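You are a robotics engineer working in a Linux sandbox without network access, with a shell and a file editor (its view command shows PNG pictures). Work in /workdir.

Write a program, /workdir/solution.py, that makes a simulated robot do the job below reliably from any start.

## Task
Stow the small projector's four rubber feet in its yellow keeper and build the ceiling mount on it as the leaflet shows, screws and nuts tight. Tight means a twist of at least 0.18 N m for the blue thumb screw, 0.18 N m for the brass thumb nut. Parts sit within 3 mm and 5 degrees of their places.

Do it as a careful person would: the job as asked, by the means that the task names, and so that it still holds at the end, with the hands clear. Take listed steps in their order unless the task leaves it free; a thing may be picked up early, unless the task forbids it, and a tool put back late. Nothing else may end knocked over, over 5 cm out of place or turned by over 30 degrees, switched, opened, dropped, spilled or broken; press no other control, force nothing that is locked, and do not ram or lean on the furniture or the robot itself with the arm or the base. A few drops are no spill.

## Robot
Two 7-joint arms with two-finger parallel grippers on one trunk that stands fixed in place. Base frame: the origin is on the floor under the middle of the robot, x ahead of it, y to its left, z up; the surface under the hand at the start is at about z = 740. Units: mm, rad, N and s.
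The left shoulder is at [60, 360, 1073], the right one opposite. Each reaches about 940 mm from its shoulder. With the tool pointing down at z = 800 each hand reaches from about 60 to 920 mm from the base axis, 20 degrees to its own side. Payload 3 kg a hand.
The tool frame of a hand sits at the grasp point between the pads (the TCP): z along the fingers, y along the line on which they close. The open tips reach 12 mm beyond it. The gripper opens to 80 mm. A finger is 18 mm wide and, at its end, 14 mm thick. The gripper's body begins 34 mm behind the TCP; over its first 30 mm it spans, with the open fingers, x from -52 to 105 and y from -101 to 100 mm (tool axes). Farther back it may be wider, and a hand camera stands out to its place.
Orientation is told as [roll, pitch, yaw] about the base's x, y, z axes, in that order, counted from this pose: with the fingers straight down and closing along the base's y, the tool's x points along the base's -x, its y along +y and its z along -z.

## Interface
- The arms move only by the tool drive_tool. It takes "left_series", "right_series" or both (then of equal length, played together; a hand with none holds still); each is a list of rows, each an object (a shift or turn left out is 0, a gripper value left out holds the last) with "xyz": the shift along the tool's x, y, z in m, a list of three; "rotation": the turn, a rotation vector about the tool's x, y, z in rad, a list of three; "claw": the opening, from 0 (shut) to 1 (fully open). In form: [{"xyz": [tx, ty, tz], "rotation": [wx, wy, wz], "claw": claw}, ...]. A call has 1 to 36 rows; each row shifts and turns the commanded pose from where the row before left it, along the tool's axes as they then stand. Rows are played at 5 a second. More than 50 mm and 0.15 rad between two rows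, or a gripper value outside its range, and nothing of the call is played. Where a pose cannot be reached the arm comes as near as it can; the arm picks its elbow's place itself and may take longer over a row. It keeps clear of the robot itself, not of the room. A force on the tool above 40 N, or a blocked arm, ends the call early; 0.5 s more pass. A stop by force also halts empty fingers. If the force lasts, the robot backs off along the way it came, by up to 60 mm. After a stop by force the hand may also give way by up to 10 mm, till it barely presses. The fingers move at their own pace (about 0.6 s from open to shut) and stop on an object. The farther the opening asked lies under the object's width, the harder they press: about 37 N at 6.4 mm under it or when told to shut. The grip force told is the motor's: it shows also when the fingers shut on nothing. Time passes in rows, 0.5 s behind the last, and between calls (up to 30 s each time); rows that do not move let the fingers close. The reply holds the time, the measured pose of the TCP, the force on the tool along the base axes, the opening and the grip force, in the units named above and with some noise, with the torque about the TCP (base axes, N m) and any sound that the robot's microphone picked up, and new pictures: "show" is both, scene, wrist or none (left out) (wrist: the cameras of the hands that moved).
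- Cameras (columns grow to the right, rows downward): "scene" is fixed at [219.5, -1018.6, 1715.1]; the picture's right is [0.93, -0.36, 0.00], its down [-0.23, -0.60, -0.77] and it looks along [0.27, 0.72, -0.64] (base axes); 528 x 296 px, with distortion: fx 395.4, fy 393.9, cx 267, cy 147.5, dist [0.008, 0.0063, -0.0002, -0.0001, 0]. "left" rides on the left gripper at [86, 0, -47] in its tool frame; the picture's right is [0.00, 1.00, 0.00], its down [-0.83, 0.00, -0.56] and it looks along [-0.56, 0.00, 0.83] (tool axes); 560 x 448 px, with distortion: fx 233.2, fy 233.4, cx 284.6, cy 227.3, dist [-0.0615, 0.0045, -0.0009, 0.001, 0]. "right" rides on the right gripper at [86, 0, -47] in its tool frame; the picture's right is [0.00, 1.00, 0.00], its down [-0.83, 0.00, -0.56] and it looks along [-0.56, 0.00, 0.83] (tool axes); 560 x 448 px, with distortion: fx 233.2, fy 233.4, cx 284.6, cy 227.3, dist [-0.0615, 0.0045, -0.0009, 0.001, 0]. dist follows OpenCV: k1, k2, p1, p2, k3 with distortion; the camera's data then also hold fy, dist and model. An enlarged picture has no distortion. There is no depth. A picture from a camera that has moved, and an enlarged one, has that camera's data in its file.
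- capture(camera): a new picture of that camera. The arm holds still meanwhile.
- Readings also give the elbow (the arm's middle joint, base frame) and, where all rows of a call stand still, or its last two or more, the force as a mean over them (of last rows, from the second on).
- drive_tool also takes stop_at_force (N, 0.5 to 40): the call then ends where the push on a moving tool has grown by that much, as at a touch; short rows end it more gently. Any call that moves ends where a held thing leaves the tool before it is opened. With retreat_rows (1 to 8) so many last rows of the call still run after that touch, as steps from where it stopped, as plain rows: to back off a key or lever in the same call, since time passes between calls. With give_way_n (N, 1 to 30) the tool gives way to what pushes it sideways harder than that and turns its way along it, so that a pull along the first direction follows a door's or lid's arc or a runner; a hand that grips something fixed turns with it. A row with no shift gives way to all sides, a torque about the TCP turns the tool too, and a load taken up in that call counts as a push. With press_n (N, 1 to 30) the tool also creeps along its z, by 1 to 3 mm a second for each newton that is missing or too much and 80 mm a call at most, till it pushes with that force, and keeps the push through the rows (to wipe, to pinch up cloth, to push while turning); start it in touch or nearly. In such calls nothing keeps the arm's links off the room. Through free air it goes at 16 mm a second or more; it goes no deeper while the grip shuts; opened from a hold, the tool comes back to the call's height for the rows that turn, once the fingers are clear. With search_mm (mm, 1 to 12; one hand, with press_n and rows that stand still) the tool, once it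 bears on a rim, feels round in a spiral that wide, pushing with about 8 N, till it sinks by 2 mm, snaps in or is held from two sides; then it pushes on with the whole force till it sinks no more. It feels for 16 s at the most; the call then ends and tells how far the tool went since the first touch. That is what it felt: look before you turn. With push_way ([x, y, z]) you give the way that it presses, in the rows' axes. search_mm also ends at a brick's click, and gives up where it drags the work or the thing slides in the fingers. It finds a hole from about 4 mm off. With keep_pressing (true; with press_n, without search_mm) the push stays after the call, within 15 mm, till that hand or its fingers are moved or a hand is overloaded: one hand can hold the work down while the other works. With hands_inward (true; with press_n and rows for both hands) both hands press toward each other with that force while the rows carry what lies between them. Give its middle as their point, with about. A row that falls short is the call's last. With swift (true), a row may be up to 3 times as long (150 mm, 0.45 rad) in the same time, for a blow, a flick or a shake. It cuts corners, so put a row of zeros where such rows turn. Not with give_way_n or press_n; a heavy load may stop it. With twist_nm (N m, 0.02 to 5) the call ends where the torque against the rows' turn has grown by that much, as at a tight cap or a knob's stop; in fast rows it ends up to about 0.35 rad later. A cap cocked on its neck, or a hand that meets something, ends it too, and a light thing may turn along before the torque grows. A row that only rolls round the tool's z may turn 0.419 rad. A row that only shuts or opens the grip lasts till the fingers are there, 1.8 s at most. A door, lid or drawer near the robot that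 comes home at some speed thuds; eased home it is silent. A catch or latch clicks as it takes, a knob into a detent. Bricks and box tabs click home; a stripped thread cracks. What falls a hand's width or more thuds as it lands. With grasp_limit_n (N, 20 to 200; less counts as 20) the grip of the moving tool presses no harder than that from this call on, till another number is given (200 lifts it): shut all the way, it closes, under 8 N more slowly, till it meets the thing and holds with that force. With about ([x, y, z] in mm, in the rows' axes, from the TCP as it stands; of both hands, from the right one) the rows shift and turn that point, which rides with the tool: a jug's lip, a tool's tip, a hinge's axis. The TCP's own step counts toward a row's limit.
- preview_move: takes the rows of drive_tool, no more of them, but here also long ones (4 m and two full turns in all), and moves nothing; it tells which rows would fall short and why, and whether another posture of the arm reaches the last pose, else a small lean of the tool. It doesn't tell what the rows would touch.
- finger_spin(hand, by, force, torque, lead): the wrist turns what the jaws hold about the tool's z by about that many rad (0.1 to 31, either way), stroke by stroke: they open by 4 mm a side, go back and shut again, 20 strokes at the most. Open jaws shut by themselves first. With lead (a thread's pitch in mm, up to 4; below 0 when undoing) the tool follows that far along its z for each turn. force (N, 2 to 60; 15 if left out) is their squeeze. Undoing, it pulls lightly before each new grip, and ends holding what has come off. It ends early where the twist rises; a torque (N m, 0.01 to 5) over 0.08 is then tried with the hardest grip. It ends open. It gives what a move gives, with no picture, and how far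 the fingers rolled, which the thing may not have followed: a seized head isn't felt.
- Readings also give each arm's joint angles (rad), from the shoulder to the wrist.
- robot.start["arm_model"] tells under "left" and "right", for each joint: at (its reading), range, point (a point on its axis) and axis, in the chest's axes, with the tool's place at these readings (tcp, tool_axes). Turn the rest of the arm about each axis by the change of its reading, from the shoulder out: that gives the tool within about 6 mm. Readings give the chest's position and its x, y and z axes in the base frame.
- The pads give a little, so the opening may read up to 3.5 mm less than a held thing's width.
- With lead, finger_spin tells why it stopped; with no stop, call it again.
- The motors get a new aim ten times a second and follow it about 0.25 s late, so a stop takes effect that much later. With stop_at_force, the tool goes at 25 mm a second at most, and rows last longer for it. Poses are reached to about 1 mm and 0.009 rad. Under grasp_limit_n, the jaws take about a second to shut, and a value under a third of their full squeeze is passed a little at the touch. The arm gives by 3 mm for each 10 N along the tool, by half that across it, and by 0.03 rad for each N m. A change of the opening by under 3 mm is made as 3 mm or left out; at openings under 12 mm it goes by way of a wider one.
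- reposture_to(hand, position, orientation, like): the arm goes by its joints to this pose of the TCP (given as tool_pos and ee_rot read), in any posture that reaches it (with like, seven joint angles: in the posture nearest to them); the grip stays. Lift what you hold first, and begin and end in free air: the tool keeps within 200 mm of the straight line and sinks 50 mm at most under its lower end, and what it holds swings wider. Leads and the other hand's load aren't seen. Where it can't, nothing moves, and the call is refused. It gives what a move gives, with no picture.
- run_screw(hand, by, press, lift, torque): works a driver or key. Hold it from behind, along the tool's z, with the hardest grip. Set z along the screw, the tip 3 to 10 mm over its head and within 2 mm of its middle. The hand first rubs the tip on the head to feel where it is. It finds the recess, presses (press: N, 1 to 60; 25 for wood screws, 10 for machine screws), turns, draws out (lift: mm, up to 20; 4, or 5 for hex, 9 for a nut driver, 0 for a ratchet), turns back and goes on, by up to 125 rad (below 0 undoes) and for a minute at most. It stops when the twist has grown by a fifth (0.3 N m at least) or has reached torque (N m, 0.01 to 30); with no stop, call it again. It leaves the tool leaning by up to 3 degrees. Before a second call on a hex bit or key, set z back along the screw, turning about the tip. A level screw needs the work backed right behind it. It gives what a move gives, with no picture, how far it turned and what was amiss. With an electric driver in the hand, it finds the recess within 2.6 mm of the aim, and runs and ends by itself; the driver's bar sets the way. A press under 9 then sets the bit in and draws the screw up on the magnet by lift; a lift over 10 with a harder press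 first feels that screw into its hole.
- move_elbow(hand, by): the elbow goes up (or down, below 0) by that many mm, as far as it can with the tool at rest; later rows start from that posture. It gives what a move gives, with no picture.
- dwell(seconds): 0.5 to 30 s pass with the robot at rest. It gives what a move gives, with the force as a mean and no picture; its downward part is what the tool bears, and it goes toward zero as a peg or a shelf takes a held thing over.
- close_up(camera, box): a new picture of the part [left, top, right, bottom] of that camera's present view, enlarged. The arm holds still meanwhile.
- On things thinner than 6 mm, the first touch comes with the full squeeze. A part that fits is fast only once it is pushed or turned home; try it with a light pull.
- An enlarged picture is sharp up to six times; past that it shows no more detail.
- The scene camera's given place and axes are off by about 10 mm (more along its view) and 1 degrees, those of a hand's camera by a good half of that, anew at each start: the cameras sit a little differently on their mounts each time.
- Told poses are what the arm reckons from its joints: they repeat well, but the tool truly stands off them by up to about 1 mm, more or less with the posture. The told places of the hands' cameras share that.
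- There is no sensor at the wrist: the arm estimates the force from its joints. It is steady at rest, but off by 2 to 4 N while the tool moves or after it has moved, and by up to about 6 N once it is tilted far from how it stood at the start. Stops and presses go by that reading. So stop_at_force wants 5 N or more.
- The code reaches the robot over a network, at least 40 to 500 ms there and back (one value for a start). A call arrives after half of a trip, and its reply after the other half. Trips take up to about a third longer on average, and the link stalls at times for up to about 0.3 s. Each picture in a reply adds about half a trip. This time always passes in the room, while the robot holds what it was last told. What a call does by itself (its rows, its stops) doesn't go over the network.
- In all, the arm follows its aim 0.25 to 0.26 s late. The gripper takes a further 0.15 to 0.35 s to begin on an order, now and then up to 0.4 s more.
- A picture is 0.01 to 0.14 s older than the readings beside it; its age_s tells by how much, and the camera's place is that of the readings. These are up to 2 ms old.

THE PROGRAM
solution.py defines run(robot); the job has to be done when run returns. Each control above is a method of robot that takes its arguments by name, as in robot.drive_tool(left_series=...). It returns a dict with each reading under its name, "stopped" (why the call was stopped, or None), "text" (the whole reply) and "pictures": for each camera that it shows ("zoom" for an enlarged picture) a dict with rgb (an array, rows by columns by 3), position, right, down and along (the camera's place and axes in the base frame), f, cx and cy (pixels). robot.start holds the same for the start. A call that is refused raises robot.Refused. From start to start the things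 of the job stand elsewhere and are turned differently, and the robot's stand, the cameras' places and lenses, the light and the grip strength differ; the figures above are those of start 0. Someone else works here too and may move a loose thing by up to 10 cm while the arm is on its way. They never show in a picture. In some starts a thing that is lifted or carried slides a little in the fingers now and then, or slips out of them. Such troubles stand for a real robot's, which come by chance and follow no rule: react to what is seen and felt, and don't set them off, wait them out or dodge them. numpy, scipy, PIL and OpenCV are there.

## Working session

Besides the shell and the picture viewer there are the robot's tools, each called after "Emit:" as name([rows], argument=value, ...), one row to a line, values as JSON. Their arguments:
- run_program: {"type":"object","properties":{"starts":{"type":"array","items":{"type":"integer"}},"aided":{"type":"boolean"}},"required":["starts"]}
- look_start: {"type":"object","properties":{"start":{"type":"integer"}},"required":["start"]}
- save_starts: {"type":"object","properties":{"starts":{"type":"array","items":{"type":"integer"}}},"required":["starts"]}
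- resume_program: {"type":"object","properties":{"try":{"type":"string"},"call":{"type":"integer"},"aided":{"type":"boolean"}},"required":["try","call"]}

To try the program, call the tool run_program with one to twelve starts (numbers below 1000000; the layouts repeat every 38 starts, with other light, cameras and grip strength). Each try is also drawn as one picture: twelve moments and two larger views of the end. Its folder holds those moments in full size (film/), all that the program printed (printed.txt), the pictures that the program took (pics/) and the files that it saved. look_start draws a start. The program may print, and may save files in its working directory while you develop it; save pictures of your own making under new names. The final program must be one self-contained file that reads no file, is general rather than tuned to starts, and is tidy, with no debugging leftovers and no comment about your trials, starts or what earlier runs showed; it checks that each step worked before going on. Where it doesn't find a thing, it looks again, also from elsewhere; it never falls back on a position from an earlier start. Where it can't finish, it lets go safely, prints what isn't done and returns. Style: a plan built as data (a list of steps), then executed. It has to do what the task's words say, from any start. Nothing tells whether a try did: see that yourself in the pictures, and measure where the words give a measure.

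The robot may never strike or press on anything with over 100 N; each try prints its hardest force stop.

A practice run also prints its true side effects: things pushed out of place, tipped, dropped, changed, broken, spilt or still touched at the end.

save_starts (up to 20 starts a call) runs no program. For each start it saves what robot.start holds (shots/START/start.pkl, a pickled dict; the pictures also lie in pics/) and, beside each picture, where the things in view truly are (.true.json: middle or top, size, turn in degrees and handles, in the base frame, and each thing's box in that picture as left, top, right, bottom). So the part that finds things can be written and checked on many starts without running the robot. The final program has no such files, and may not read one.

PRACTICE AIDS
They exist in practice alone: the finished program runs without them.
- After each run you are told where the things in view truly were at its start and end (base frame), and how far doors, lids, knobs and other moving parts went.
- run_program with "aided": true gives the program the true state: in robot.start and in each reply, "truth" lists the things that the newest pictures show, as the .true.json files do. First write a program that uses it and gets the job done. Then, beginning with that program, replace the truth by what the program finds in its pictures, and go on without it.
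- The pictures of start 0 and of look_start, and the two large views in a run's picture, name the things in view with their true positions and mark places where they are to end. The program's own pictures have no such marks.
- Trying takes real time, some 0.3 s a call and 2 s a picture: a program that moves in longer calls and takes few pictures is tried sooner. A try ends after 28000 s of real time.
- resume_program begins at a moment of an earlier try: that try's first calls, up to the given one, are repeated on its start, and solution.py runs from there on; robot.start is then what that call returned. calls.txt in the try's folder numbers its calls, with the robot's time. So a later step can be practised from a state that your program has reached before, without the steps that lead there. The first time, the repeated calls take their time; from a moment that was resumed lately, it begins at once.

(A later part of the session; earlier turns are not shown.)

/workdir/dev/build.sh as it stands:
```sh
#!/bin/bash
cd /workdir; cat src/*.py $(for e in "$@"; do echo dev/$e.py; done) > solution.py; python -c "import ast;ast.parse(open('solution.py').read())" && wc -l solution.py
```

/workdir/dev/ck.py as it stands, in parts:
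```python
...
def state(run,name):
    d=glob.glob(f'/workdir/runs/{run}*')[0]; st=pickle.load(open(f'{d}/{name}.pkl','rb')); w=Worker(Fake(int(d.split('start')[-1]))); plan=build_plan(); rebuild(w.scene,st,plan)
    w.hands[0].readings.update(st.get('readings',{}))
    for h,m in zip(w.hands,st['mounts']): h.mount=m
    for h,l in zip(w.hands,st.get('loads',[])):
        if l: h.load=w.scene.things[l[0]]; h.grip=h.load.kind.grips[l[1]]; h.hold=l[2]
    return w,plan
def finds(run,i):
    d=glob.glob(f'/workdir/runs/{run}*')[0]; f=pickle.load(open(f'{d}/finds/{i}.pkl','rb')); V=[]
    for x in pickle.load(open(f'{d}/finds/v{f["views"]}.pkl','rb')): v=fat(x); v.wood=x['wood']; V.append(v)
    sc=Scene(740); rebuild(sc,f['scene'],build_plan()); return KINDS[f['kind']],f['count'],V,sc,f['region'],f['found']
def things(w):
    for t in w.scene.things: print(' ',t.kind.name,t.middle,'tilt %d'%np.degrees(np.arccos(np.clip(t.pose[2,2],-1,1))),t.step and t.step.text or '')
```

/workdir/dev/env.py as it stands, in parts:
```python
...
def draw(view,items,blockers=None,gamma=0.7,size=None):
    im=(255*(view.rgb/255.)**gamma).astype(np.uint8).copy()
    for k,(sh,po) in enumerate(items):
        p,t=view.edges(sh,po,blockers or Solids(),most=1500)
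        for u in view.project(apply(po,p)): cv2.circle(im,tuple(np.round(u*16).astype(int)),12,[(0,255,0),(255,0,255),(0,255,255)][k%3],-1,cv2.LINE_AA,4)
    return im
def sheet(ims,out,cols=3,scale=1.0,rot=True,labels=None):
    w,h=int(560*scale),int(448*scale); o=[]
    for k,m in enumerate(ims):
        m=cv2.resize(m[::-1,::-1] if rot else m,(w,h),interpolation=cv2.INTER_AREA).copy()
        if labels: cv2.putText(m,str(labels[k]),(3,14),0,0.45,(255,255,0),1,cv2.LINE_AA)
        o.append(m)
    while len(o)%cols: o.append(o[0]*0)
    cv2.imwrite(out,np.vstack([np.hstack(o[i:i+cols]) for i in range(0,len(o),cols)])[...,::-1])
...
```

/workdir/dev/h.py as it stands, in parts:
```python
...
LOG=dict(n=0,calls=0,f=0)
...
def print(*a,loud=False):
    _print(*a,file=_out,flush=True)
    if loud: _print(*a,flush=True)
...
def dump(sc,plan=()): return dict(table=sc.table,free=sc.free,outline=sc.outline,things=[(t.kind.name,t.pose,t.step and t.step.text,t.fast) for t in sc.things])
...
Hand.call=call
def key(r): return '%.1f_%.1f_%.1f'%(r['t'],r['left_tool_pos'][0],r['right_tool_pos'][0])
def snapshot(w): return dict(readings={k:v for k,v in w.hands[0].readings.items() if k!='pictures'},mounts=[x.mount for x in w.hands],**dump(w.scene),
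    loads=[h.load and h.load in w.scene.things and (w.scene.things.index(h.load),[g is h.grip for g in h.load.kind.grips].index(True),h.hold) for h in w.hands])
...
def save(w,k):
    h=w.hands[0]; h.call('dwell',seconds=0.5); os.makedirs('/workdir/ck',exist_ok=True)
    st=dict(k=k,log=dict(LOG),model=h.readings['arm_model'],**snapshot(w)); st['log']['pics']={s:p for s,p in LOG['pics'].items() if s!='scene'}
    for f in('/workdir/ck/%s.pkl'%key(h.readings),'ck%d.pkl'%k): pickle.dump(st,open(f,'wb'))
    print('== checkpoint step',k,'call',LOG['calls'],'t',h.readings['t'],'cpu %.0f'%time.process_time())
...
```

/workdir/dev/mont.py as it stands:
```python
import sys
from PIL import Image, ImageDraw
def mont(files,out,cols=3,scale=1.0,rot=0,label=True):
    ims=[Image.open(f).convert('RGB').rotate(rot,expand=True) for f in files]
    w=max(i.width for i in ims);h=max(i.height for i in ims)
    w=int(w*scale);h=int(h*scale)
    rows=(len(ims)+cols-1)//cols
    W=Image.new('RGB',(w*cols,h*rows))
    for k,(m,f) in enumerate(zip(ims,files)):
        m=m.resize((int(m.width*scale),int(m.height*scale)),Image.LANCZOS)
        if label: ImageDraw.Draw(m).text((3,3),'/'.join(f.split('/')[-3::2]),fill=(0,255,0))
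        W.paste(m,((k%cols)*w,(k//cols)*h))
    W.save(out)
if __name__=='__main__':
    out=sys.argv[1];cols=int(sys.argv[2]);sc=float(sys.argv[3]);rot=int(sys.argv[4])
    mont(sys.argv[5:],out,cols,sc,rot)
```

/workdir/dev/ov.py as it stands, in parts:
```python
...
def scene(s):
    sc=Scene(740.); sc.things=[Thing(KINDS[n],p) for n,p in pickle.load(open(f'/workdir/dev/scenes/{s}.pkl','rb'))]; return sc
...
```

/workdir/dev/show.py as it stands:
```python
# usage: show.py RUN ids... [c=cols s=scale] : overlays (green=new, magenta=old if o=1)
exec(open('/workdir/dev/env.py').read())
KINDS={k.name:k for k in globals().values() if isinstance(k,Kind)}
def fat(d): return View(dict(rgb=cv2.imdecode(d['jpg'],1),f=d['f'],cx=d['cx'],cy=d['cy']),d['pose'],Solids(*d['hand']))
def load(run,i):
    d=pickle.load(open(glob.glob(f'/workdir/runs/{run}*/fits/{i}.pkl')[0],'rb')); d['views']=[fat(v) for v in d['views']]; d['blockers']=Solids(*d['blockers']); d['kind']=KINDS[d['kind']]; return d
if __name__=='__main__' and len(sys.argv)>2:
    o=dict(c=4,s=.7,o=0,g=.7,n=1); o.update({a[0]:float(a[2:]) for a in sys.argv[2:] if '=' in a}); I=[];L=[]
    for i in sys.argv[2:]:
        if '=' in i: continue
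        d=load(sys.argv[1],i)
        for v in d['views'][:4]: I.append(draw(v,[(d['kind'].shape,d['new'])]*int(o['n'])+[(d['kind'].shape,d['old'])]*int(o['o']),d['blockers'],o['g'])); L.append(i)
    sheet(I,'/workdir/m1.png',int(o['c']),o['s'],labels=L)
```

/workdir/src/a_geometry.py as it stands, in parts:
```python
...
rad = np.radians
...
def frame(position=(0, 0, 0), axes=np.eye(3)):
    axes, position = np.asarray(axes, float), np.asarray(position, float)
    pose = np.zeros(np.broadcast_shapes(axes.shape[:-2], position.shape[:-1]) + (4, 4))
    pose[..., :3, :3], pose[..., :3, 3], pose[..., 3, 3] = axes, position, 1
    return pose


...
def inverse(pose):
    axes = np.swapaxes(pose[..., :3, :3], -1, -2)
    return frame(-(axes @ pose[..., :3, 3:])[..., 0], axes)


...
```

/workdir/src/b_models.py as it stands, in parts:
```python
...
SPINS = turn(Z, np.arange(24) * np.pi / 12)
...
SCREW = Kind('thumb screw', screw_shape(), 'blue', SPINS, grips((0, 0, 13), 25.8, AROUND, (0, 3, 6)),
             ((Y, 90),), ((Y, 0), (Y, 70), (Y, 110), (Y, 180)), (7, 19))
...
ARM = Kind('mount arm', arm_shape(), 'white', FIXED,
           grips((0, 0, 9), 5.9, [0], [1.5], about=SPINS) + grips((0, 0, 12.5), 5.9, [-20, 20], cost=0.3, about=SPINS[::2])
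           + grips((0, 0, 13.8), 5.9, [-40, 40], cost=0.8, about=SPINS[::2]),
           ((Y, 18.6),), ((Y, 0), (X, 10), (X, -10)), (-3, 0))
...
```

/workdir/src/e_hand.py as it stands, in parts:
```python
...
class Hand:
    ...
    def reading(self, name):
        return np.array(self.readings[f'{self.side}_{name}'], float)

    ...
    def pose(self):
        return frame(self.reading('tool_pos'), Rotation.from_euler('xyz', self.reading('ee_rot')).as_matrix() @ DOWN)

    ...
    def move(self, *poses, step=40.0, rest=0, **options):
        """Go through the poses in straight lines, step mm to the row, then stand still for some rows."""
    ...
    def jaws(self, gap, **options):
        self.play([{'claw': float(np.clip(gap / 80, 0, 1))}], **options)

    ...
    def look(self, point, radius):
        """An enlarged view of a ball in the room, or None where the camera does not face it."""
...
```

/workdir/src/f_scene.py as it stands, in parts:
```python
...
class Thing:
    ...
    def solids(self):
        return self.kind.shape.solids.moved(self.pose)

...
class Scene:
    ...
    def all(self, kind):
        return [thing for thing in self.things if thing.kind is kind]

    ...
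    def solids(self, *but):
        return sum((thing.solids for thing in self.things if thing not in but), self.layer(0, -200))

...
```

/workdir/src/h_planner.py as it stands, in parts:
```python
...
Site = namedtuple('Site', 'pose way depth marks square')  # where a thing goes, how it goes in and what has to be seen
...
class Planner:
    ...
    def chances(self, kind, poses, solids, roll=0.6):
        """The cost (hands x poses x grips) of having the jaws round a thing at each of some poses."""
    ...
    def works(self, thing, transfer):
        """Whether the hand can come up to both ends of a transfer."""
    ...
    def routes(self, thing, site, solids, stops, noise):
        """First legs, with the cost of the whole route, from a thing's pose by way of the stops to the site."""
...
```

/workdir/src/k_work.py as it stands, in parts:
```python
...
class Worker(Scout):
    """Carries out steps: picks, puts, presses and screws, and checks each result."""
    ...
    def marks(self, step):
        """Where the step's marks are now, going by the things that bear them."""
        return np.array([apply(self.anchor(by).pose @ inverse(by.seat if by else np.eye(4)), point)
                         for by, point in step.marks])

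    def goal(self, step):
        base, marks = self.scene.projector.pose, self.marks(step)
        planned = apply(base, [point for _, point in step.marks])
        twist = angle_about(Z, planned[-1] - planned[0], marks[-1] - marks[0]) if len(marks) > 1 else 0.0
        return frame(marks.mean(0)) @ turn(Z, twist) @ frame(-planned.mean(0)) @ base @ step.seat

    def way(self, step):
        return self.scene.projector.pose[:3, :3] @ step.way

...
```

```bash
cd /workdir; cat > dev/log.sh <<'E'
#!/bin/bash
# log.sh RUN_DIR_PREFIX FROMSTEP [lines] : compact log
f=$(ls -d /workdir/runs/$1*|head -1)/log.txt
sed -n "/STEP $2 /,\$p" $f | uniq | awk '/REFUSED/{if(r++>0)next} !/REFUSED/{r=0} {print}' | sed 's/thumb //; s/mount //; s/  */ /g; s/\[ /[/g; s/ ok sup//; s/stopped: stopped in/stop/; s/; the com\]/]/' | cut -c1-${W:-200} | head -${3:-80}
E
chmod +x dev/log.sh; head -16 runs/017_start0/log.txt | cut -c1-170; W=260 dev/log.sh 017_start0 8 75
```

```text
  calibrated 7 7 [ 0.96  1.51 -7.22 -0.16  0.06  0.  ] [672.04   4.44 739.18] -179.45
  calibrated 7 7 [-1.01 -7.18  2.75 -0.36  0.18  0.2 ] [672.55   4.41 739.51] -179.22
  find#1 leaflet x1 60v 3s 0.69(905,16,873 0°)
  find#2 mount disc x1 60v 2s 0.75(770,-322,763 0°)
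  find#3 mount arm x2 60v 3s 0.86(633,389,751 19°) 0.85(621,210,757 19°)
  find#4 drop post x1 60v 3s 0.86(795,316,783 0°)
  find#5 screw tray x1 60v 6s 0.77(586,-284,755 0°) 0.34(605,229,753 0°)
  find#6 arm tray x1 60v 2s 0.72(605,224,752 0°)
  find#7 post stand x1 60v 1s 0.74(775,225,748 0°)
  find#8 locking pin x1 60v 9s 0.49(550,-337,762 88°) 0.39(546,-331,761 89°)
  find#9 thumb screw x4 60v 2s 0.81(478,-121,752 91°) 0.77(457,-67,752 89°) 0.77(549,-241,760 89°) 0.74(684,-436,752 90°)
  find#10 thumb nut x2 60v 2s 0.81(636,-182,751 50°) 0.75(546,-443,747 1°)
  find#11 spacer x4 60v 6s 0.83(594,-439,748 0°) 0.82(613,-402,748 0°) 0.78(580,-153,748 0°) 0.78(473,45,749 0°) 0.31(619,504,790 179°)
  find#12 locking pin x1 4v 2s 0.49(550,-337,763 89°)
  find#13 locking pin x1 4v 5s 0.49(550,-337,763 89°) 0.28(548,-376,737 94°)
  find#14 locking pin x1 60v 11s 0.49(550,-336,763 88°) 0.38(545,-329,764 87°)
STEP 8 lay arm 1 on its spacers
 transfer left [621.77 210.64 757.29] -> [615.86 2.9 847.75] True lean [19.41 0.01]
 fit#46 arm [0.8] n 450 d [-0.28 -0.12 0.29] rot 0.1
 gap 5.0
 fit#47 arm [0.86] n 346 d [-0.21 0.28 0.24] rot 0.3
 fit#48 spacer [0.86] n 144 d [0.09 -0.13 0.09] rot 0.0
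 fit#49 spacer [0.79, 0.79] n 150 d [-0.05 0.02 0.15] rot 0.0
 fit#50 arm [0.86] n 348 d [0.03 0. 0.09] rot 0.1
 lowered: off [0.13 -0.03 0.6 ] F [0.1 0.8 2.9]
 fit#51 arm [0.86] n 450 d [0.17 0.1 -0.2 ] rot 0.7
 seat: out 0.39 aside 0.34 angle 0.5
== checkpoint step 9 call 464 t 660.0 cpu 78
STEP 9 lay arm 2 on its spacers
 transfer left [633.59 389.42 751.02] -> [728.26 4.35 848.39] True lean [19.26 0.01]
 fit#52 arm [0.82] n 450 d [0.09 -0.87 0.52] rot 0.4
 gap 5.0
 fit#53 arm [0.85] n 351 d [0.1 0.24 0.42] rot 0.2
 fit#54 spacer [0.75, 0.75] n 149 d [-0.25 0.49 0.03] rot 0.0
 fit#55 spacer [0.74, 0.74] n 144 d [0.35 0.13 0.13] rot 0.0
 fit#56 arm [0.79, 0.79] n 351 d [-0.01 -0. 0. ] rot 0.1
 lowered: off [0.2 -0.42 -0.28] F [-0.5 -0.2 1.3]
 fit#57 arm [0.74, 0.74] n 450 d [-0.12 0.09 0.21] rot 0.3
 seat: out -0.07 aside 0.31 angle 0.3
== checkpoint step 10 call 484 t 688.4 cpu 78
STEP 10 screw in screw 1
 transfer right [549.24 -241.64 760.24] -> [572.63 -69.63 847.77] True lean [29.92 60. ]
 fit#58 screw [0.58, 0.58] n 250 d [0.19 -0.26 0.17] rot 0.4
 gap 24.5
 fit#59 screw [0.59, 0.59] n 253 d [0.12 -0.24 -0.63] rot 0.8
 [494 reposture_to stopped: stopped (right hand): the held thing left the tool; the commanded pose is now the measured one]
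screw in screw 1: the right arm was stopped: stopped (right hand): the held thing left the tool; the commanded pose is now the measured one
 (sb2 call 494)
 find#18 screw x1 4v 1s 0.72(472,-118,752 90°)
 transfer right [684.97 -436.62 752.07] -> [572.63 -69.63 847.77] True lean [30.5 60.01]
 fit#60 screw [0.6, 0.7] n 218 d [1. 0.23 0.67] rot 0.2
 gap 24.2
 fit#61 screw [0.68, 0.68] n 236 d [0.06 -0.12 -0.49] rot 0.2
 fit#62 spacer [0.93] n 33 d [-0.29 0.37 -0. ] rot 0.0
 fit#63 screw [0.64, 0.64] n 237 d [-0.27 0.43 0.16] rot 0.2
 lowered: off [0.55 -0.46 1.04] F [-0.4 0.6 5.2]
 fit#64 screw [0.52, 0.72] n 149 d [0.19 -1.34 -0.81] rot 0.8
 seat: out 3.43 aside 1.94 angle 0.9
 fit#65 screw [0.63, 0.63] n 115 d [-0.71 1.15 -0.14] rot 0.5
 [533 finger_spin stopped: the twist at the wrist rose to the torque asked for]
 TEXT[533] stops so far: 1, the hardest at 40 N | fingers rolled: 8.098 | strokes: 7
 spin dz -1.20 [0.1 0.4 -1. ] 39.4
 fit#66 screw [0.59, 0.59] n 114 d [0.08 0.31 0.63] rot 0.2
 seat: out 0.63 aside 0.35 angle 0.5
== checkpoint step 11 call 537 t 826.5 cpu 82
STEP 11 screw in screw 2
screw in screw 2: no way is found to move the thumb screw
 (sb3 call 537)
screw in screw 2: no way is found to move the thumb screw
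 (sb4 call 537)
screw in screw 2: no way is found to move the thumb screw
 (sb5 call 537)
screw in screw 2: no way is found to move the thumb screw
 (sb6 call 537)
screw in screw 2: no way is found to move the thumb screw
 (sb7 call 537)
screw in screw 2: no way is found to move the thumb screw
 (sb8 call 537)
screw in screw 2: no way is found to move the thumb screw
 (sb9 call 537)
screw in screw 2: no way is found to move the thumb screw
 (sb10 call 537)
screw in screw 2: no way is found to move the thumb screw
 (sb11 call 537)
screw in screw 2: no way is found to move the thumb screw
 (sb12 call 537)
screw in screw 2: no way is found to move the thumb screw
 (sb13 call 537)
screw in screw 2: no way is found to move the thumb screw
 (sb14 call 537)
screw in screw 2: no way is found to move the thumb screw
```

```bash
cd /workdir; python dev/show.py 017_start0 63 64 65 66 c=4 s=.6 n=0; cp m1.png m2.png; python dev/show.py 017_start1 62 63 66 67 c=4 s=.6 n=1; python - <<'E'
import cv2,numpy as np
cv2.imwrite('/workdir/m1.png',np.vstack([cv2.imread('/workdir/m2.png'),cv2.imread('/workdir/m1.png')]))
E
sed -n '520,537p' runs/017_start0/calls.txt | cut -c1-150; cat > /tmp/a.py <<'E'
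exec(open('/workdir/dev/ck.py').read())
w,plan=state('017_start1','sb1'); things(w); step=plan[13]; P=w.planner
site=Site(w.goal(step),w.way(step),step.depth,w.marks(step),False)
for t in w.scene.all(SCREW):
    if not t.step:
        S=w.scene.solids(t); print(t.pose[:3,2])
        for p in(t.pose,site.pose):
            c=P.chances(SCREW,p@SPINS,S); print(c.min(1).reshape(2,-1,3).min(2))
        R=list(P.routes(t,site,S,[],0)); print(t.middle,len(R),[(round(r[0],1),P.works(*r[1:])) for r in R[:4]])
E
python /tmp/a.py
```

```text
520 751.0 s close_up
521 752.4 s drive_tool
522 753.6 s drive_tool
523 756.1 s drive_tool
524 758.2 s drive_tool
525 760.0 s drive_tool
526 760.3 s close_up
527 764.1 s reposture_to
528 765.3 s reposture_to
529 766.3 s drive_tool
530 766.6 s close_up
531 767.9 s drive_tool
532 769.9 s drive_tool
533 821.7 s finger_spin
534 822.9 s drive_tool
535 824.6 s drive_tool
536 824.9 s close_up
537 826.5 s dwell
  projector [625.79   3.58 787.07] tilt 0 
  rubber foot [554.91 -15.09 830.54] tilt 0 stow rubber foot 3 in the keeper
  rubber foot [554.99 -51.37 830.59] tilt 0 stow rubber foot 4 in the keeper
  rubber foot [554.76  21.73 830.61] tilt 0 stow rubber foot 2 in the keeper
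  rubber foot [554.31  56.87 830.79] tilt 0 stow rubber foot 1 in the keeper
  leaflet [968.64  15.15 872.69] tilt 0 
  mount disc [ 904.2  -364.13  762.74] tilt 0 
  mount arm [636.17  84.04 846.03] tilt 0 lay arm 2 on its spacers
  mount arm [638.59 -73.86 845.94] tilt 0 lay arm 1 on its spacers
  drop post [860.84 305.57 783.91] tilt 0 
  screw tray [ 636.2  -285.72  755.62] tilt 0 
  arm tray [614.68 256.66 751.53] tilt 0 
  post stand [825.19 225.22 748.13] tilt 0 
  thumb screw [ 743.37 -197.57  752.72] tilt 90 
  thumb screw [564.06 102.39 846.61] tilt 0 screw in thumb screw 3
  thumb screw [709.2  -95.78 845.35] tilt 0 screw in thumb screw 1
  thumb screw [564.98 -96.65 845.37] tilt 0 screw in thumb screw 2
  thumb nut [ 635.81 -429.2   747.81] tilt 1 
  thumb nut [ 544.56 -222.28  752.85] tilt 88 
  spacer [710.47 -95.82 837.45] tilt 0 set spacer 1 in its socket
  spacer [707.8  105.33 838.64] tilt 0 set spacer 4 in its socket
  spacer [564.25 104.35 838.8 ] tilt 0 set spacer 3 in its socket
  spacer [565.22 -96.93 837.62] tilt 0 set spacer 2 in its socket
[-0.96  0.28 -0.01]
[[ inf  inf  inf  inf  inf  inf  inf  inf  inf  inf  inf  inf  inf  inf  inf  inf  inf  inf  inf]
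 [ inf  inf  inf  inf  inf  inf  inf  inf  inf  inf  inf  inf  inf  inf  inf  inf  inf 0.83  inf]]
[[ inf  inf  inf 2.59 1.29 0.87 0.54 0.27 0.07 0.02 0.08 0.26 0.52 0.93 1.34 1.87  inf  inf  inf]
 [ inf  inf  inf  inf  inf 2.7  1.24 0.32 0.1  0.73 0.2  0.36 0.64 1.09  inf  inf  inf  inf  inf]]
[ 743.37 -197.57  752.72] 0 []
```

View /workdir/m1.png

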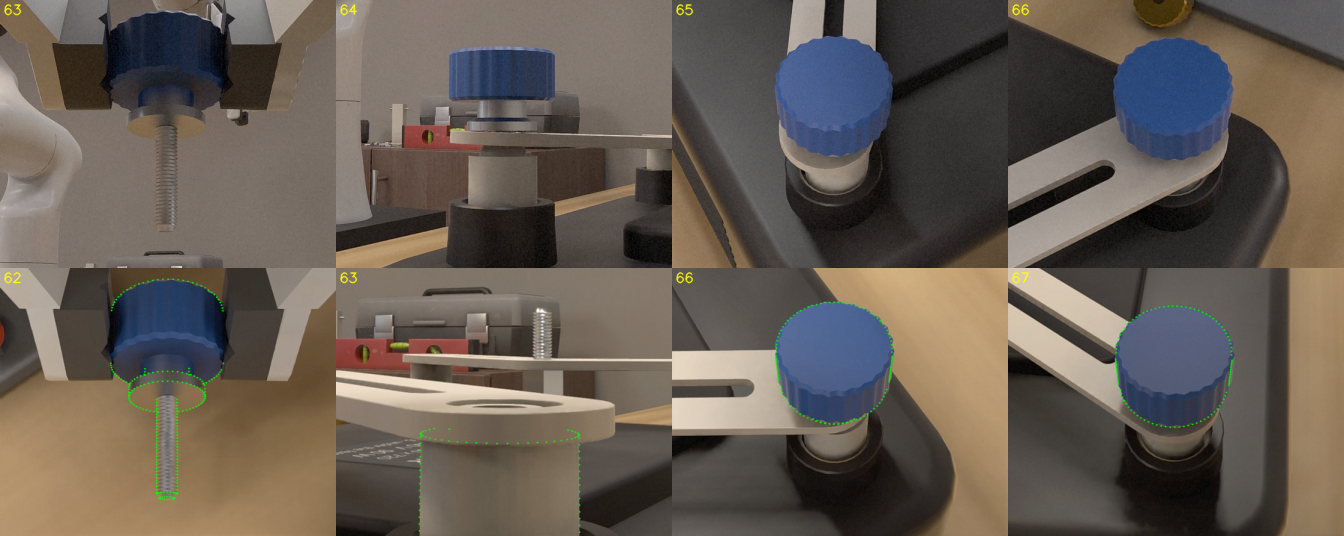

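View /workdir/runs/017_start0/film.png

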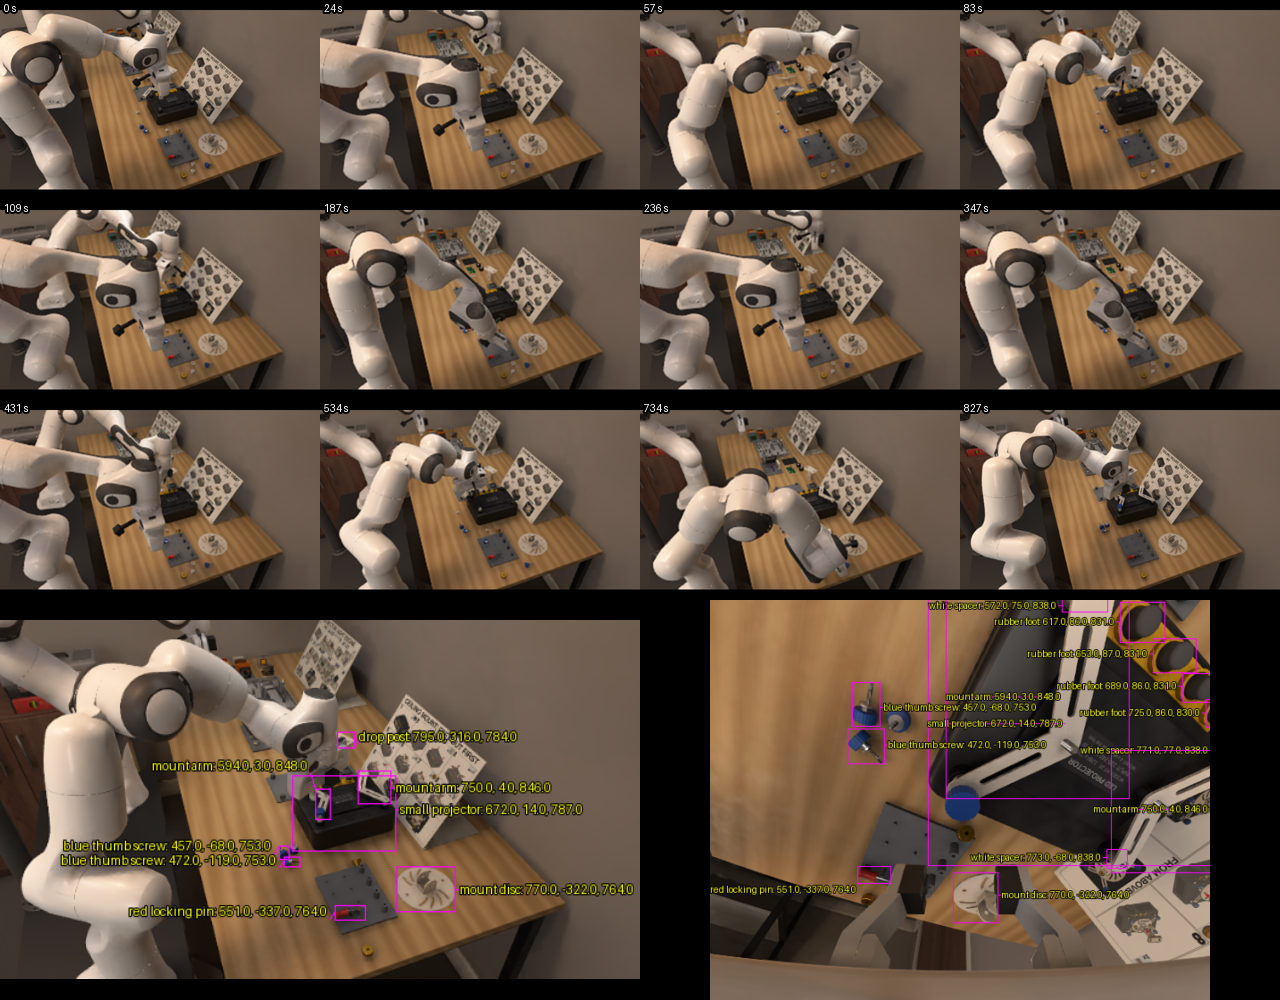

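```bash
cd /workdir; cat > /tmp/a.py <<'E'
exec(open('/workdir/dev/ck.py').read())
I=[]
for run,i,ck in(('017_start0',64,'ck10'),('017_start1',65,'ck10'),('017_start1',72,'ck10'),('017_start1',79,'ck10')):
    w,plan=state(run,ck); d=load(run,i); v=d['views'][0]; print(v.eye,v.pose[:3,2],d['new'][:3,3])
    I.append(draw(v,[(SCREW.shape,d['new'])]+[(t.kind.shape,t.pose) for t in w.scene.all(ARM)][:2],None))
sheet(I,'m1.png',2,1.2)
E
python /tmp/a.py
```

```text
[ 651.73 -207.17  852.22] [-0.51  0.86  0.07] [573.09 -71.07 851.2 ]
[ 783.88 -227.17  842.98] [-0.5   0.86  0.11] [710.79 -96.51 850.31]
[ 600.99 -229.52  808.28] [-0.26  0.91  0.34] [565.02 -97.3  850.33]
[492.33 173.47 975.6 ] [ 0.48 -0.48 -0.74] [564.06 104.1  851.54]
```

View /workdir/m1.png

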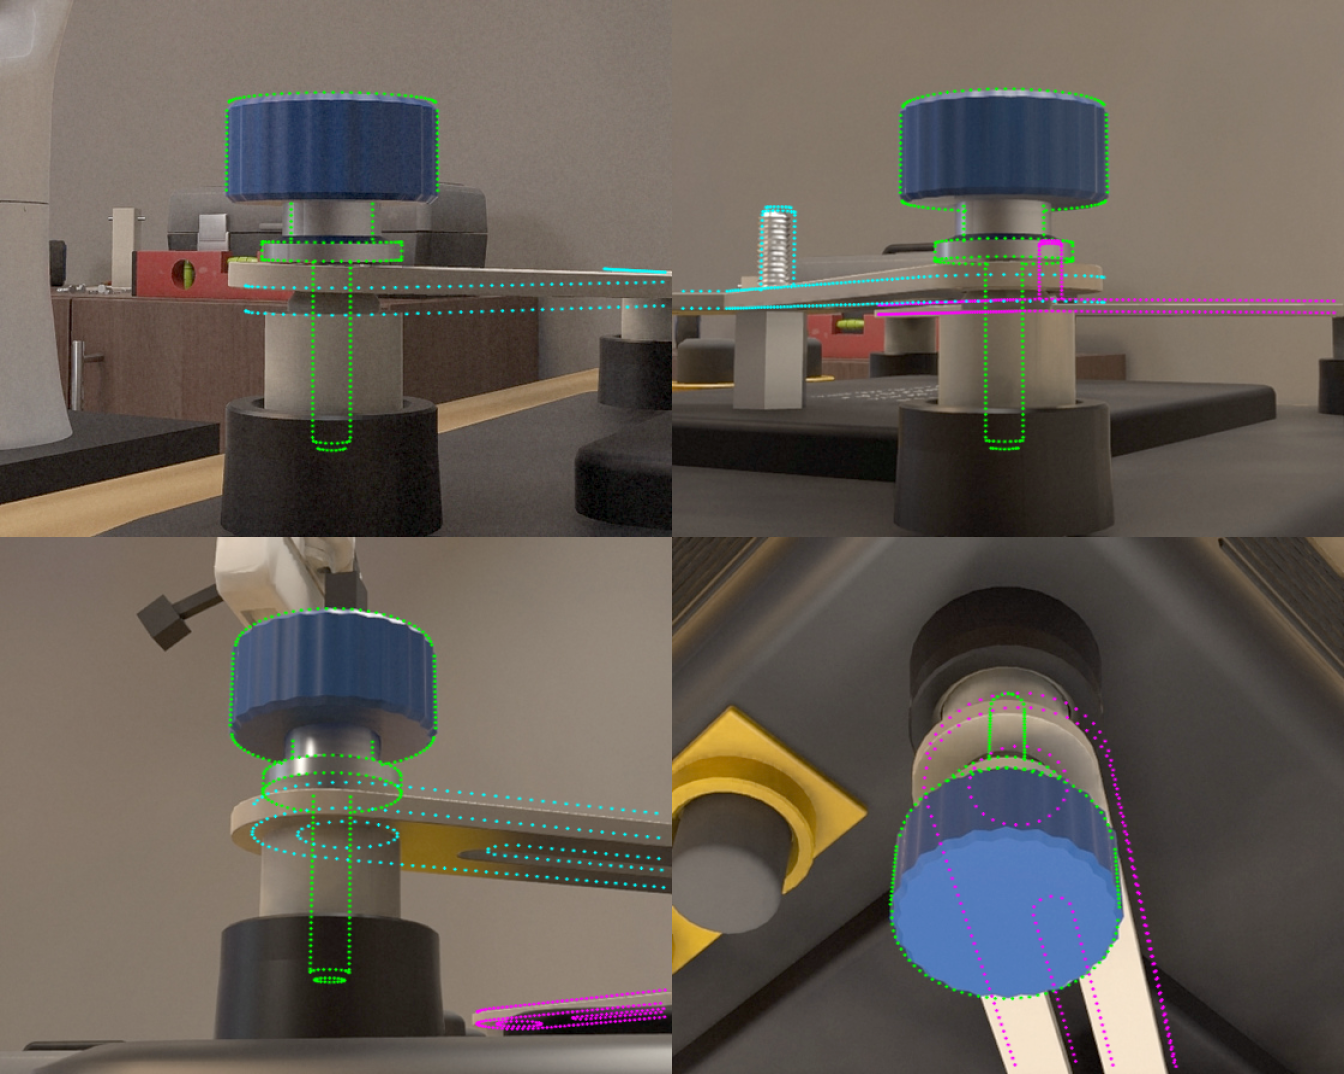

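```bash
cd /workdir
cat > dev/x1.py <<'E'
LASTSTEP=11
def snap(h,p,r=22):
    LOG['p']=LOG.get('p',0)+1; v=h.look(p,r); cv2.imwrite('snap%02d.png'%LOG['p'],v.rgb[::-1,::-1,::-1]); print('   snap',LOG['p'],h.pose[:3,3],h.reading('ft_force'))
def lower(self,hand,target,way,depth):
    tool=lambda height: frame(-height * way) @ target @ inverse(hand.hold)
    p=target[:3,3]-[0,0,6]
    hand.move(tool(depth + 8), step=25)
    for d in (depth+2,depth-3,depth-9,4,2,0,-1):
        hand.move(tool(d), step=2.5,stop_at_force=7); snap(hand,p)
    hand.jaws(35); snap(hand,p)
    raise SystemError
Worker.lower=lower
E
bash dev/build.sh h x1
```

```text
1997 solution.py
```

Emit:
resume_program(try="017_start1", call=497)

```text
start 1: the program crashed; ended at 579 s after 0 calls; force stops 0; side effects: none; picture: runs/018_start1/film.png
truly, at the start (base frame, mm): small projector middle [627.0, 5.0, 787.0], turned -90.0 degrees; rubber foot middle [565.0, 104.0, 838.0], turned -90.0 degrees; rubber foot middle [709.0, 105.0, 838.0], turned -90.0 degrees; rubber foot middle [566.0, -96.0, 838.0], turned -90.0 degrees; rubber foot middle [710.0, -95.0, 838.0], turned -90.0 degrees; white spacer middle [770.0, -119.0, 749.0], turned -173.0 degrees; white spacer middle [558.0, -157.0, 749.0], turned 108.0 degrees; white spacer middle [476.0, -206.0, 749.0], turned -3.0 degrees; white spacer middle [561.0, -405.0, 749.0], turned -168.0 degrees; mount arm middle [661.0, 327.0, 762.0], turned 103.0 degrees; mount arm middle [624.0, 222.0, 764.0], turned -74.0 degrees; mount disc middle [904.0, -364.0, 764.0], turned 151.0 degrees; drop post middle [861.0, 305.0, 784.0], turned 146.0 degrees; red locking pin middle [601.0, -337.0, 764.0], turned -90.0 degrees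; blue thumb screw middle [735.0, -426.0, 753.0], turned -21.0 degrees; blue thumb screw middle [510.0, -367.0, 753.0], turned 147.0 degrees
truly, at the end (base frame, mm): small projector middle [627.0, 5.0, 787.0], turned -89.0 degrees; rubber foot middle [555.0, 22.0, 830.0], turned -59.0 degrees; rubber foot middle [555.0, 58.0, 831.0], turned -75.0 degrees; rubber foot middle [556.0, -50.0, 831.0], turned -119.0 degrees; rubber foot middle [556.0, -14.0, 831.0], turned -104.0 degrees; white spacer middle [565.0, 105.0, 838.0], turned 2.0 degrees; white spacer middle [708.0, 106.0, 838.0], turned -158.0 degrees; white spacer middle [566.0, -96.0, 838.0], turned 23.0 degrees; white spacer middle [711.0, -95.0, 838.0], turned -115.0 degrees; mount arm middle [636.0, 84.0, 846.0], turned 90.0 degrees; mount arm middle [638.0, -74.0, 846.0], turned -89.0 degrees; mount disc middle [904.0, -364.0, 764.0], turned 151.0 degrees; drop post middle [861.0, 305.0, 784.0], turned 146.0 degrees; red locking pin middle [601.0, -337.0, 764.0], turned -90.0 degrees; blue thumb screw middle [735.0, -426.0, 753.0], turned -21.0 degrees; blue thumb screw middle [510.0, -367.0, 753.0], turned 147.0 degrees
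Traceback (most recent call last):
  File "solution.py", line 1979, in run
    plan=build_plan(); w,k0=restore(robot,plan); k=-1
                            ~~~~~~~^^^^^^^^^^^^
  File "solution.py", line 1974, in restore
    st=pickle.load(open('/workdir/ck/%s.pkl'%key(robot.start),'rb')); LOG.update(st['log']); robot.start['arm_model']=st['model']; robot.start['pictures']=LOG['pics']; w=Worker(robot)
                   ~~~~^^^^^^^^^^^^^^^^^^^^^^^^^^^^^^^^^^^^^^^^^^^^
FileNotFoundError: [Errno 2] No such file or directory: '/workdir/ck/578.8_634.9_379.8.pkl'
```

```bash
cd /workdir; python - <<'E'
p='dev/h.py'; s=open(p).read()
s=s.replace("st=pickle.load(open('/workdir/ck/%s.pkl'%key(robot.start),'rb'));","st=pickle.load(open(open('/workdir/dev/from.txt').read().strip(),'rb'));")
s=s.replace("for f in('/workdir/ck/%s.pkl'%key(h.readings),'ck%d.pkl'%k): pickle.dump(st,open(f,'wb'))","pickle.dump(st,open('ck%d.pkl'%k,'wb'))").replace(" os.makedirs('/workdir/ck',exist_ok=True)","")
s=s.replace("def key(r): return '%.1f_%.1f_%.1f'%(r['t'],r['left_tool_pos'][0],r['right_tool_pos'][0])\n","")
open(p,'w').write(s)
E
rm -rf ck; cat > dev/from.sh <<'E'
#!/bin/bash
# from.sh RUN K : choose checkpoint for resume_program, prints call no.
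d=$(ls -d /workdir/runs/$1*|head -1); echo $d/ck$2.pkl > /workdir/dev/from.txt; grep "checkpoint step $2 " $d/log.txt
E
chmod +x dev/from.sh; dev/from.sh 017_start1 10; bash dev/build.sh h x1
```

```text
== checkpoint step 10 call 497 t 584.6 cpu 76
1996 solution.py
```

Emit:
resume_program(try="017_start1", call=497)

```text
start 1: the program ran to its end; ended at 610 s after 30 calls; force stops 0; side effects: none; picture: runs/019_start1/film.png
truly, at the start (base frame, mm): small projector middle [627.0, 5.0, 787.0], turned -90.0 degrees; rubber foot middle [565.0, 104.0, 838.0], turned -90.0 degrees; rubber foot middle [709.0, 105.0, 838.0], turned -90.0 degrees; rubber foot middle [566.0, -96.0, 838.0], turned -90.0 degrees; rubber foot middle [710.0, -95.0, 838.0], turned -90.0 degrees; white spacer middle [770.0, -119.0, 749.0], turned -173.0 degrees; white spacer middle [558.0, -157.0, 749.0], turned 108.0 degrees; white spacer middle [476.0, -206.0, 749.0], turned -3.0 degrees; white spacer middle [561.0, -405.0, 749.0], turned -168.0 degrees; mount arm middle [661.0, 327.0, 762.0], turned 103.0 degrees; mount arm middle [624.0, 222.0, 764.0], turned -74.0 degrees; mount disc middle [904.0, -364.0, 764.0], turned 151.0 degrees; drop post middle [861.0, 305.0, 784.0], turned 146.0 degrees; red locking pin middle [601.0, -337.0, 764.0], turned -90.0 degrees; blue thumb screw middle [735.0, -426.0, 753.0], turned -21.0 degrees; blue thumb screw middle [510.0, -367.0, 753.0], turned 147.0 degrees
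truly, at the end (base frame, mm): small projector middle [627.0, 5.0, 787.0], turned -89.0 degrees; rubber foot middle [555.0, 22.0, 830.0], turned -59.0 degrees; rubber foot middle [555.0, 58.0, 831.0], turned -75.0 degrees; rubber foot middle [556.0, -50.0, 831.0], turned -119.0 degrees; rubber foot middle [556.0, -14.0, 831.0], turned -104.0 degrees; white spacer middle [565.0, 105.0, 838.0], turned 2.0 degrees; white spacer middle [708.0, 106.0, 838.0], turned -158.0 degrees; white spacer middle [567.0, -96.0, 838.0], turned 22.0 degrees; white spacer middle [710.0, -95.0, 838.0], turned -120.0 degrees; mount arm middle [636.0, 84.0, 846.0], turned 90.0 degrees; mount arm middle [638.0, -74.0, 846.0], turned -89.0 degrees; mount disc middle [904.0, -364.0, 764.0], turned 151.0 degrees; drop post middle [861.0, 305.0, 784.0], turned 146.0 degrees; red locking pin middle [601.0, -337.0, 764.0], turned -90.0 degrees; blue thumb screw middle [735.0, -426.0, 753.0], turned -21.0 degrees; blue thumb screw middle [711.0, -95.0, 849.0], turned -72.0 degrees
ABORT at 10 SystemError()
```

```bash
cd /workdir; d=$(ls -d runs/* | tail -1); cat $d/log.txt | cut -c1-150 | head -24; python dev/mont.py m1.png 4 .6 0 $d/snap*.png
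```

```text
STEP 10 screw in thumb screw 1
 transfer right [ 509.69 -368.04  752.46] -> [710.49 -95.22 847.89] True lean [30.07 60.  ]
  fit#61 thumb screw ok sup [0.65, 0.65] n 218 d [-0.4   0.61  0.61] rot 1.1
   gap 24.2
  fit#62 thumb screw ok sup [0.51, 0.51] n 233 d [ 0.25 -0.22 -1.02] rot 1.3
  fit#63 spacer ok sup [0.66, 0.66] n 62 d [ 0.29  0.29 -0.59] rot 0.0
  fit#64 thumb screw ok sup [0.51, 0.51] n 232 d [-0.12  0.37  0.13] rot 0.3
   snap 1 [ 714.3 -101.7  886. ] [-2.3 -1.3 -1.1]
   snap 2 [ 715.1 -101.5  881. ] [-2.4 -1.5 -1.1]
   snap 3 [ 714.9 -101.3  875.3] [-2.8 -3.1 -1. ]
   snap 4 [ 714.  -100.8  870.5] [-2.  -2.3 -1.3]
   [520 drive_tool stopped: stopped in row 1 (right hand): TOUCH; the com]
   snap 5 [ 714.3 -101.6  868.5] [ 0.  -1.5 -2.6]
   snap 6 [ 714.3 -101.9  867.2] [-3.2 -2.4  1.3]
   snap 7 [ 714.3 -101.9  867.2] [-4.5 -2.4  5.5]
   snap 8 [ 714.2 -101.9  867.2] [-1.9 -1.5 -2. ]
ABORT at 10 SystemError()
Traceback (most recent call last):
  File "solution.py", line 1982, in run
    print('STEP',k,plan[k].text); w.carry_out(plan[k]); save(w,k+1)
                                  ~~~~~~~~~~~^^^^^^^^^
  File "solution.py", line 1683, in carry_out
    self.bring(step, setbacks)
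    ~~~~~~~~~~^^^^^^^^^^^^^^^^
```

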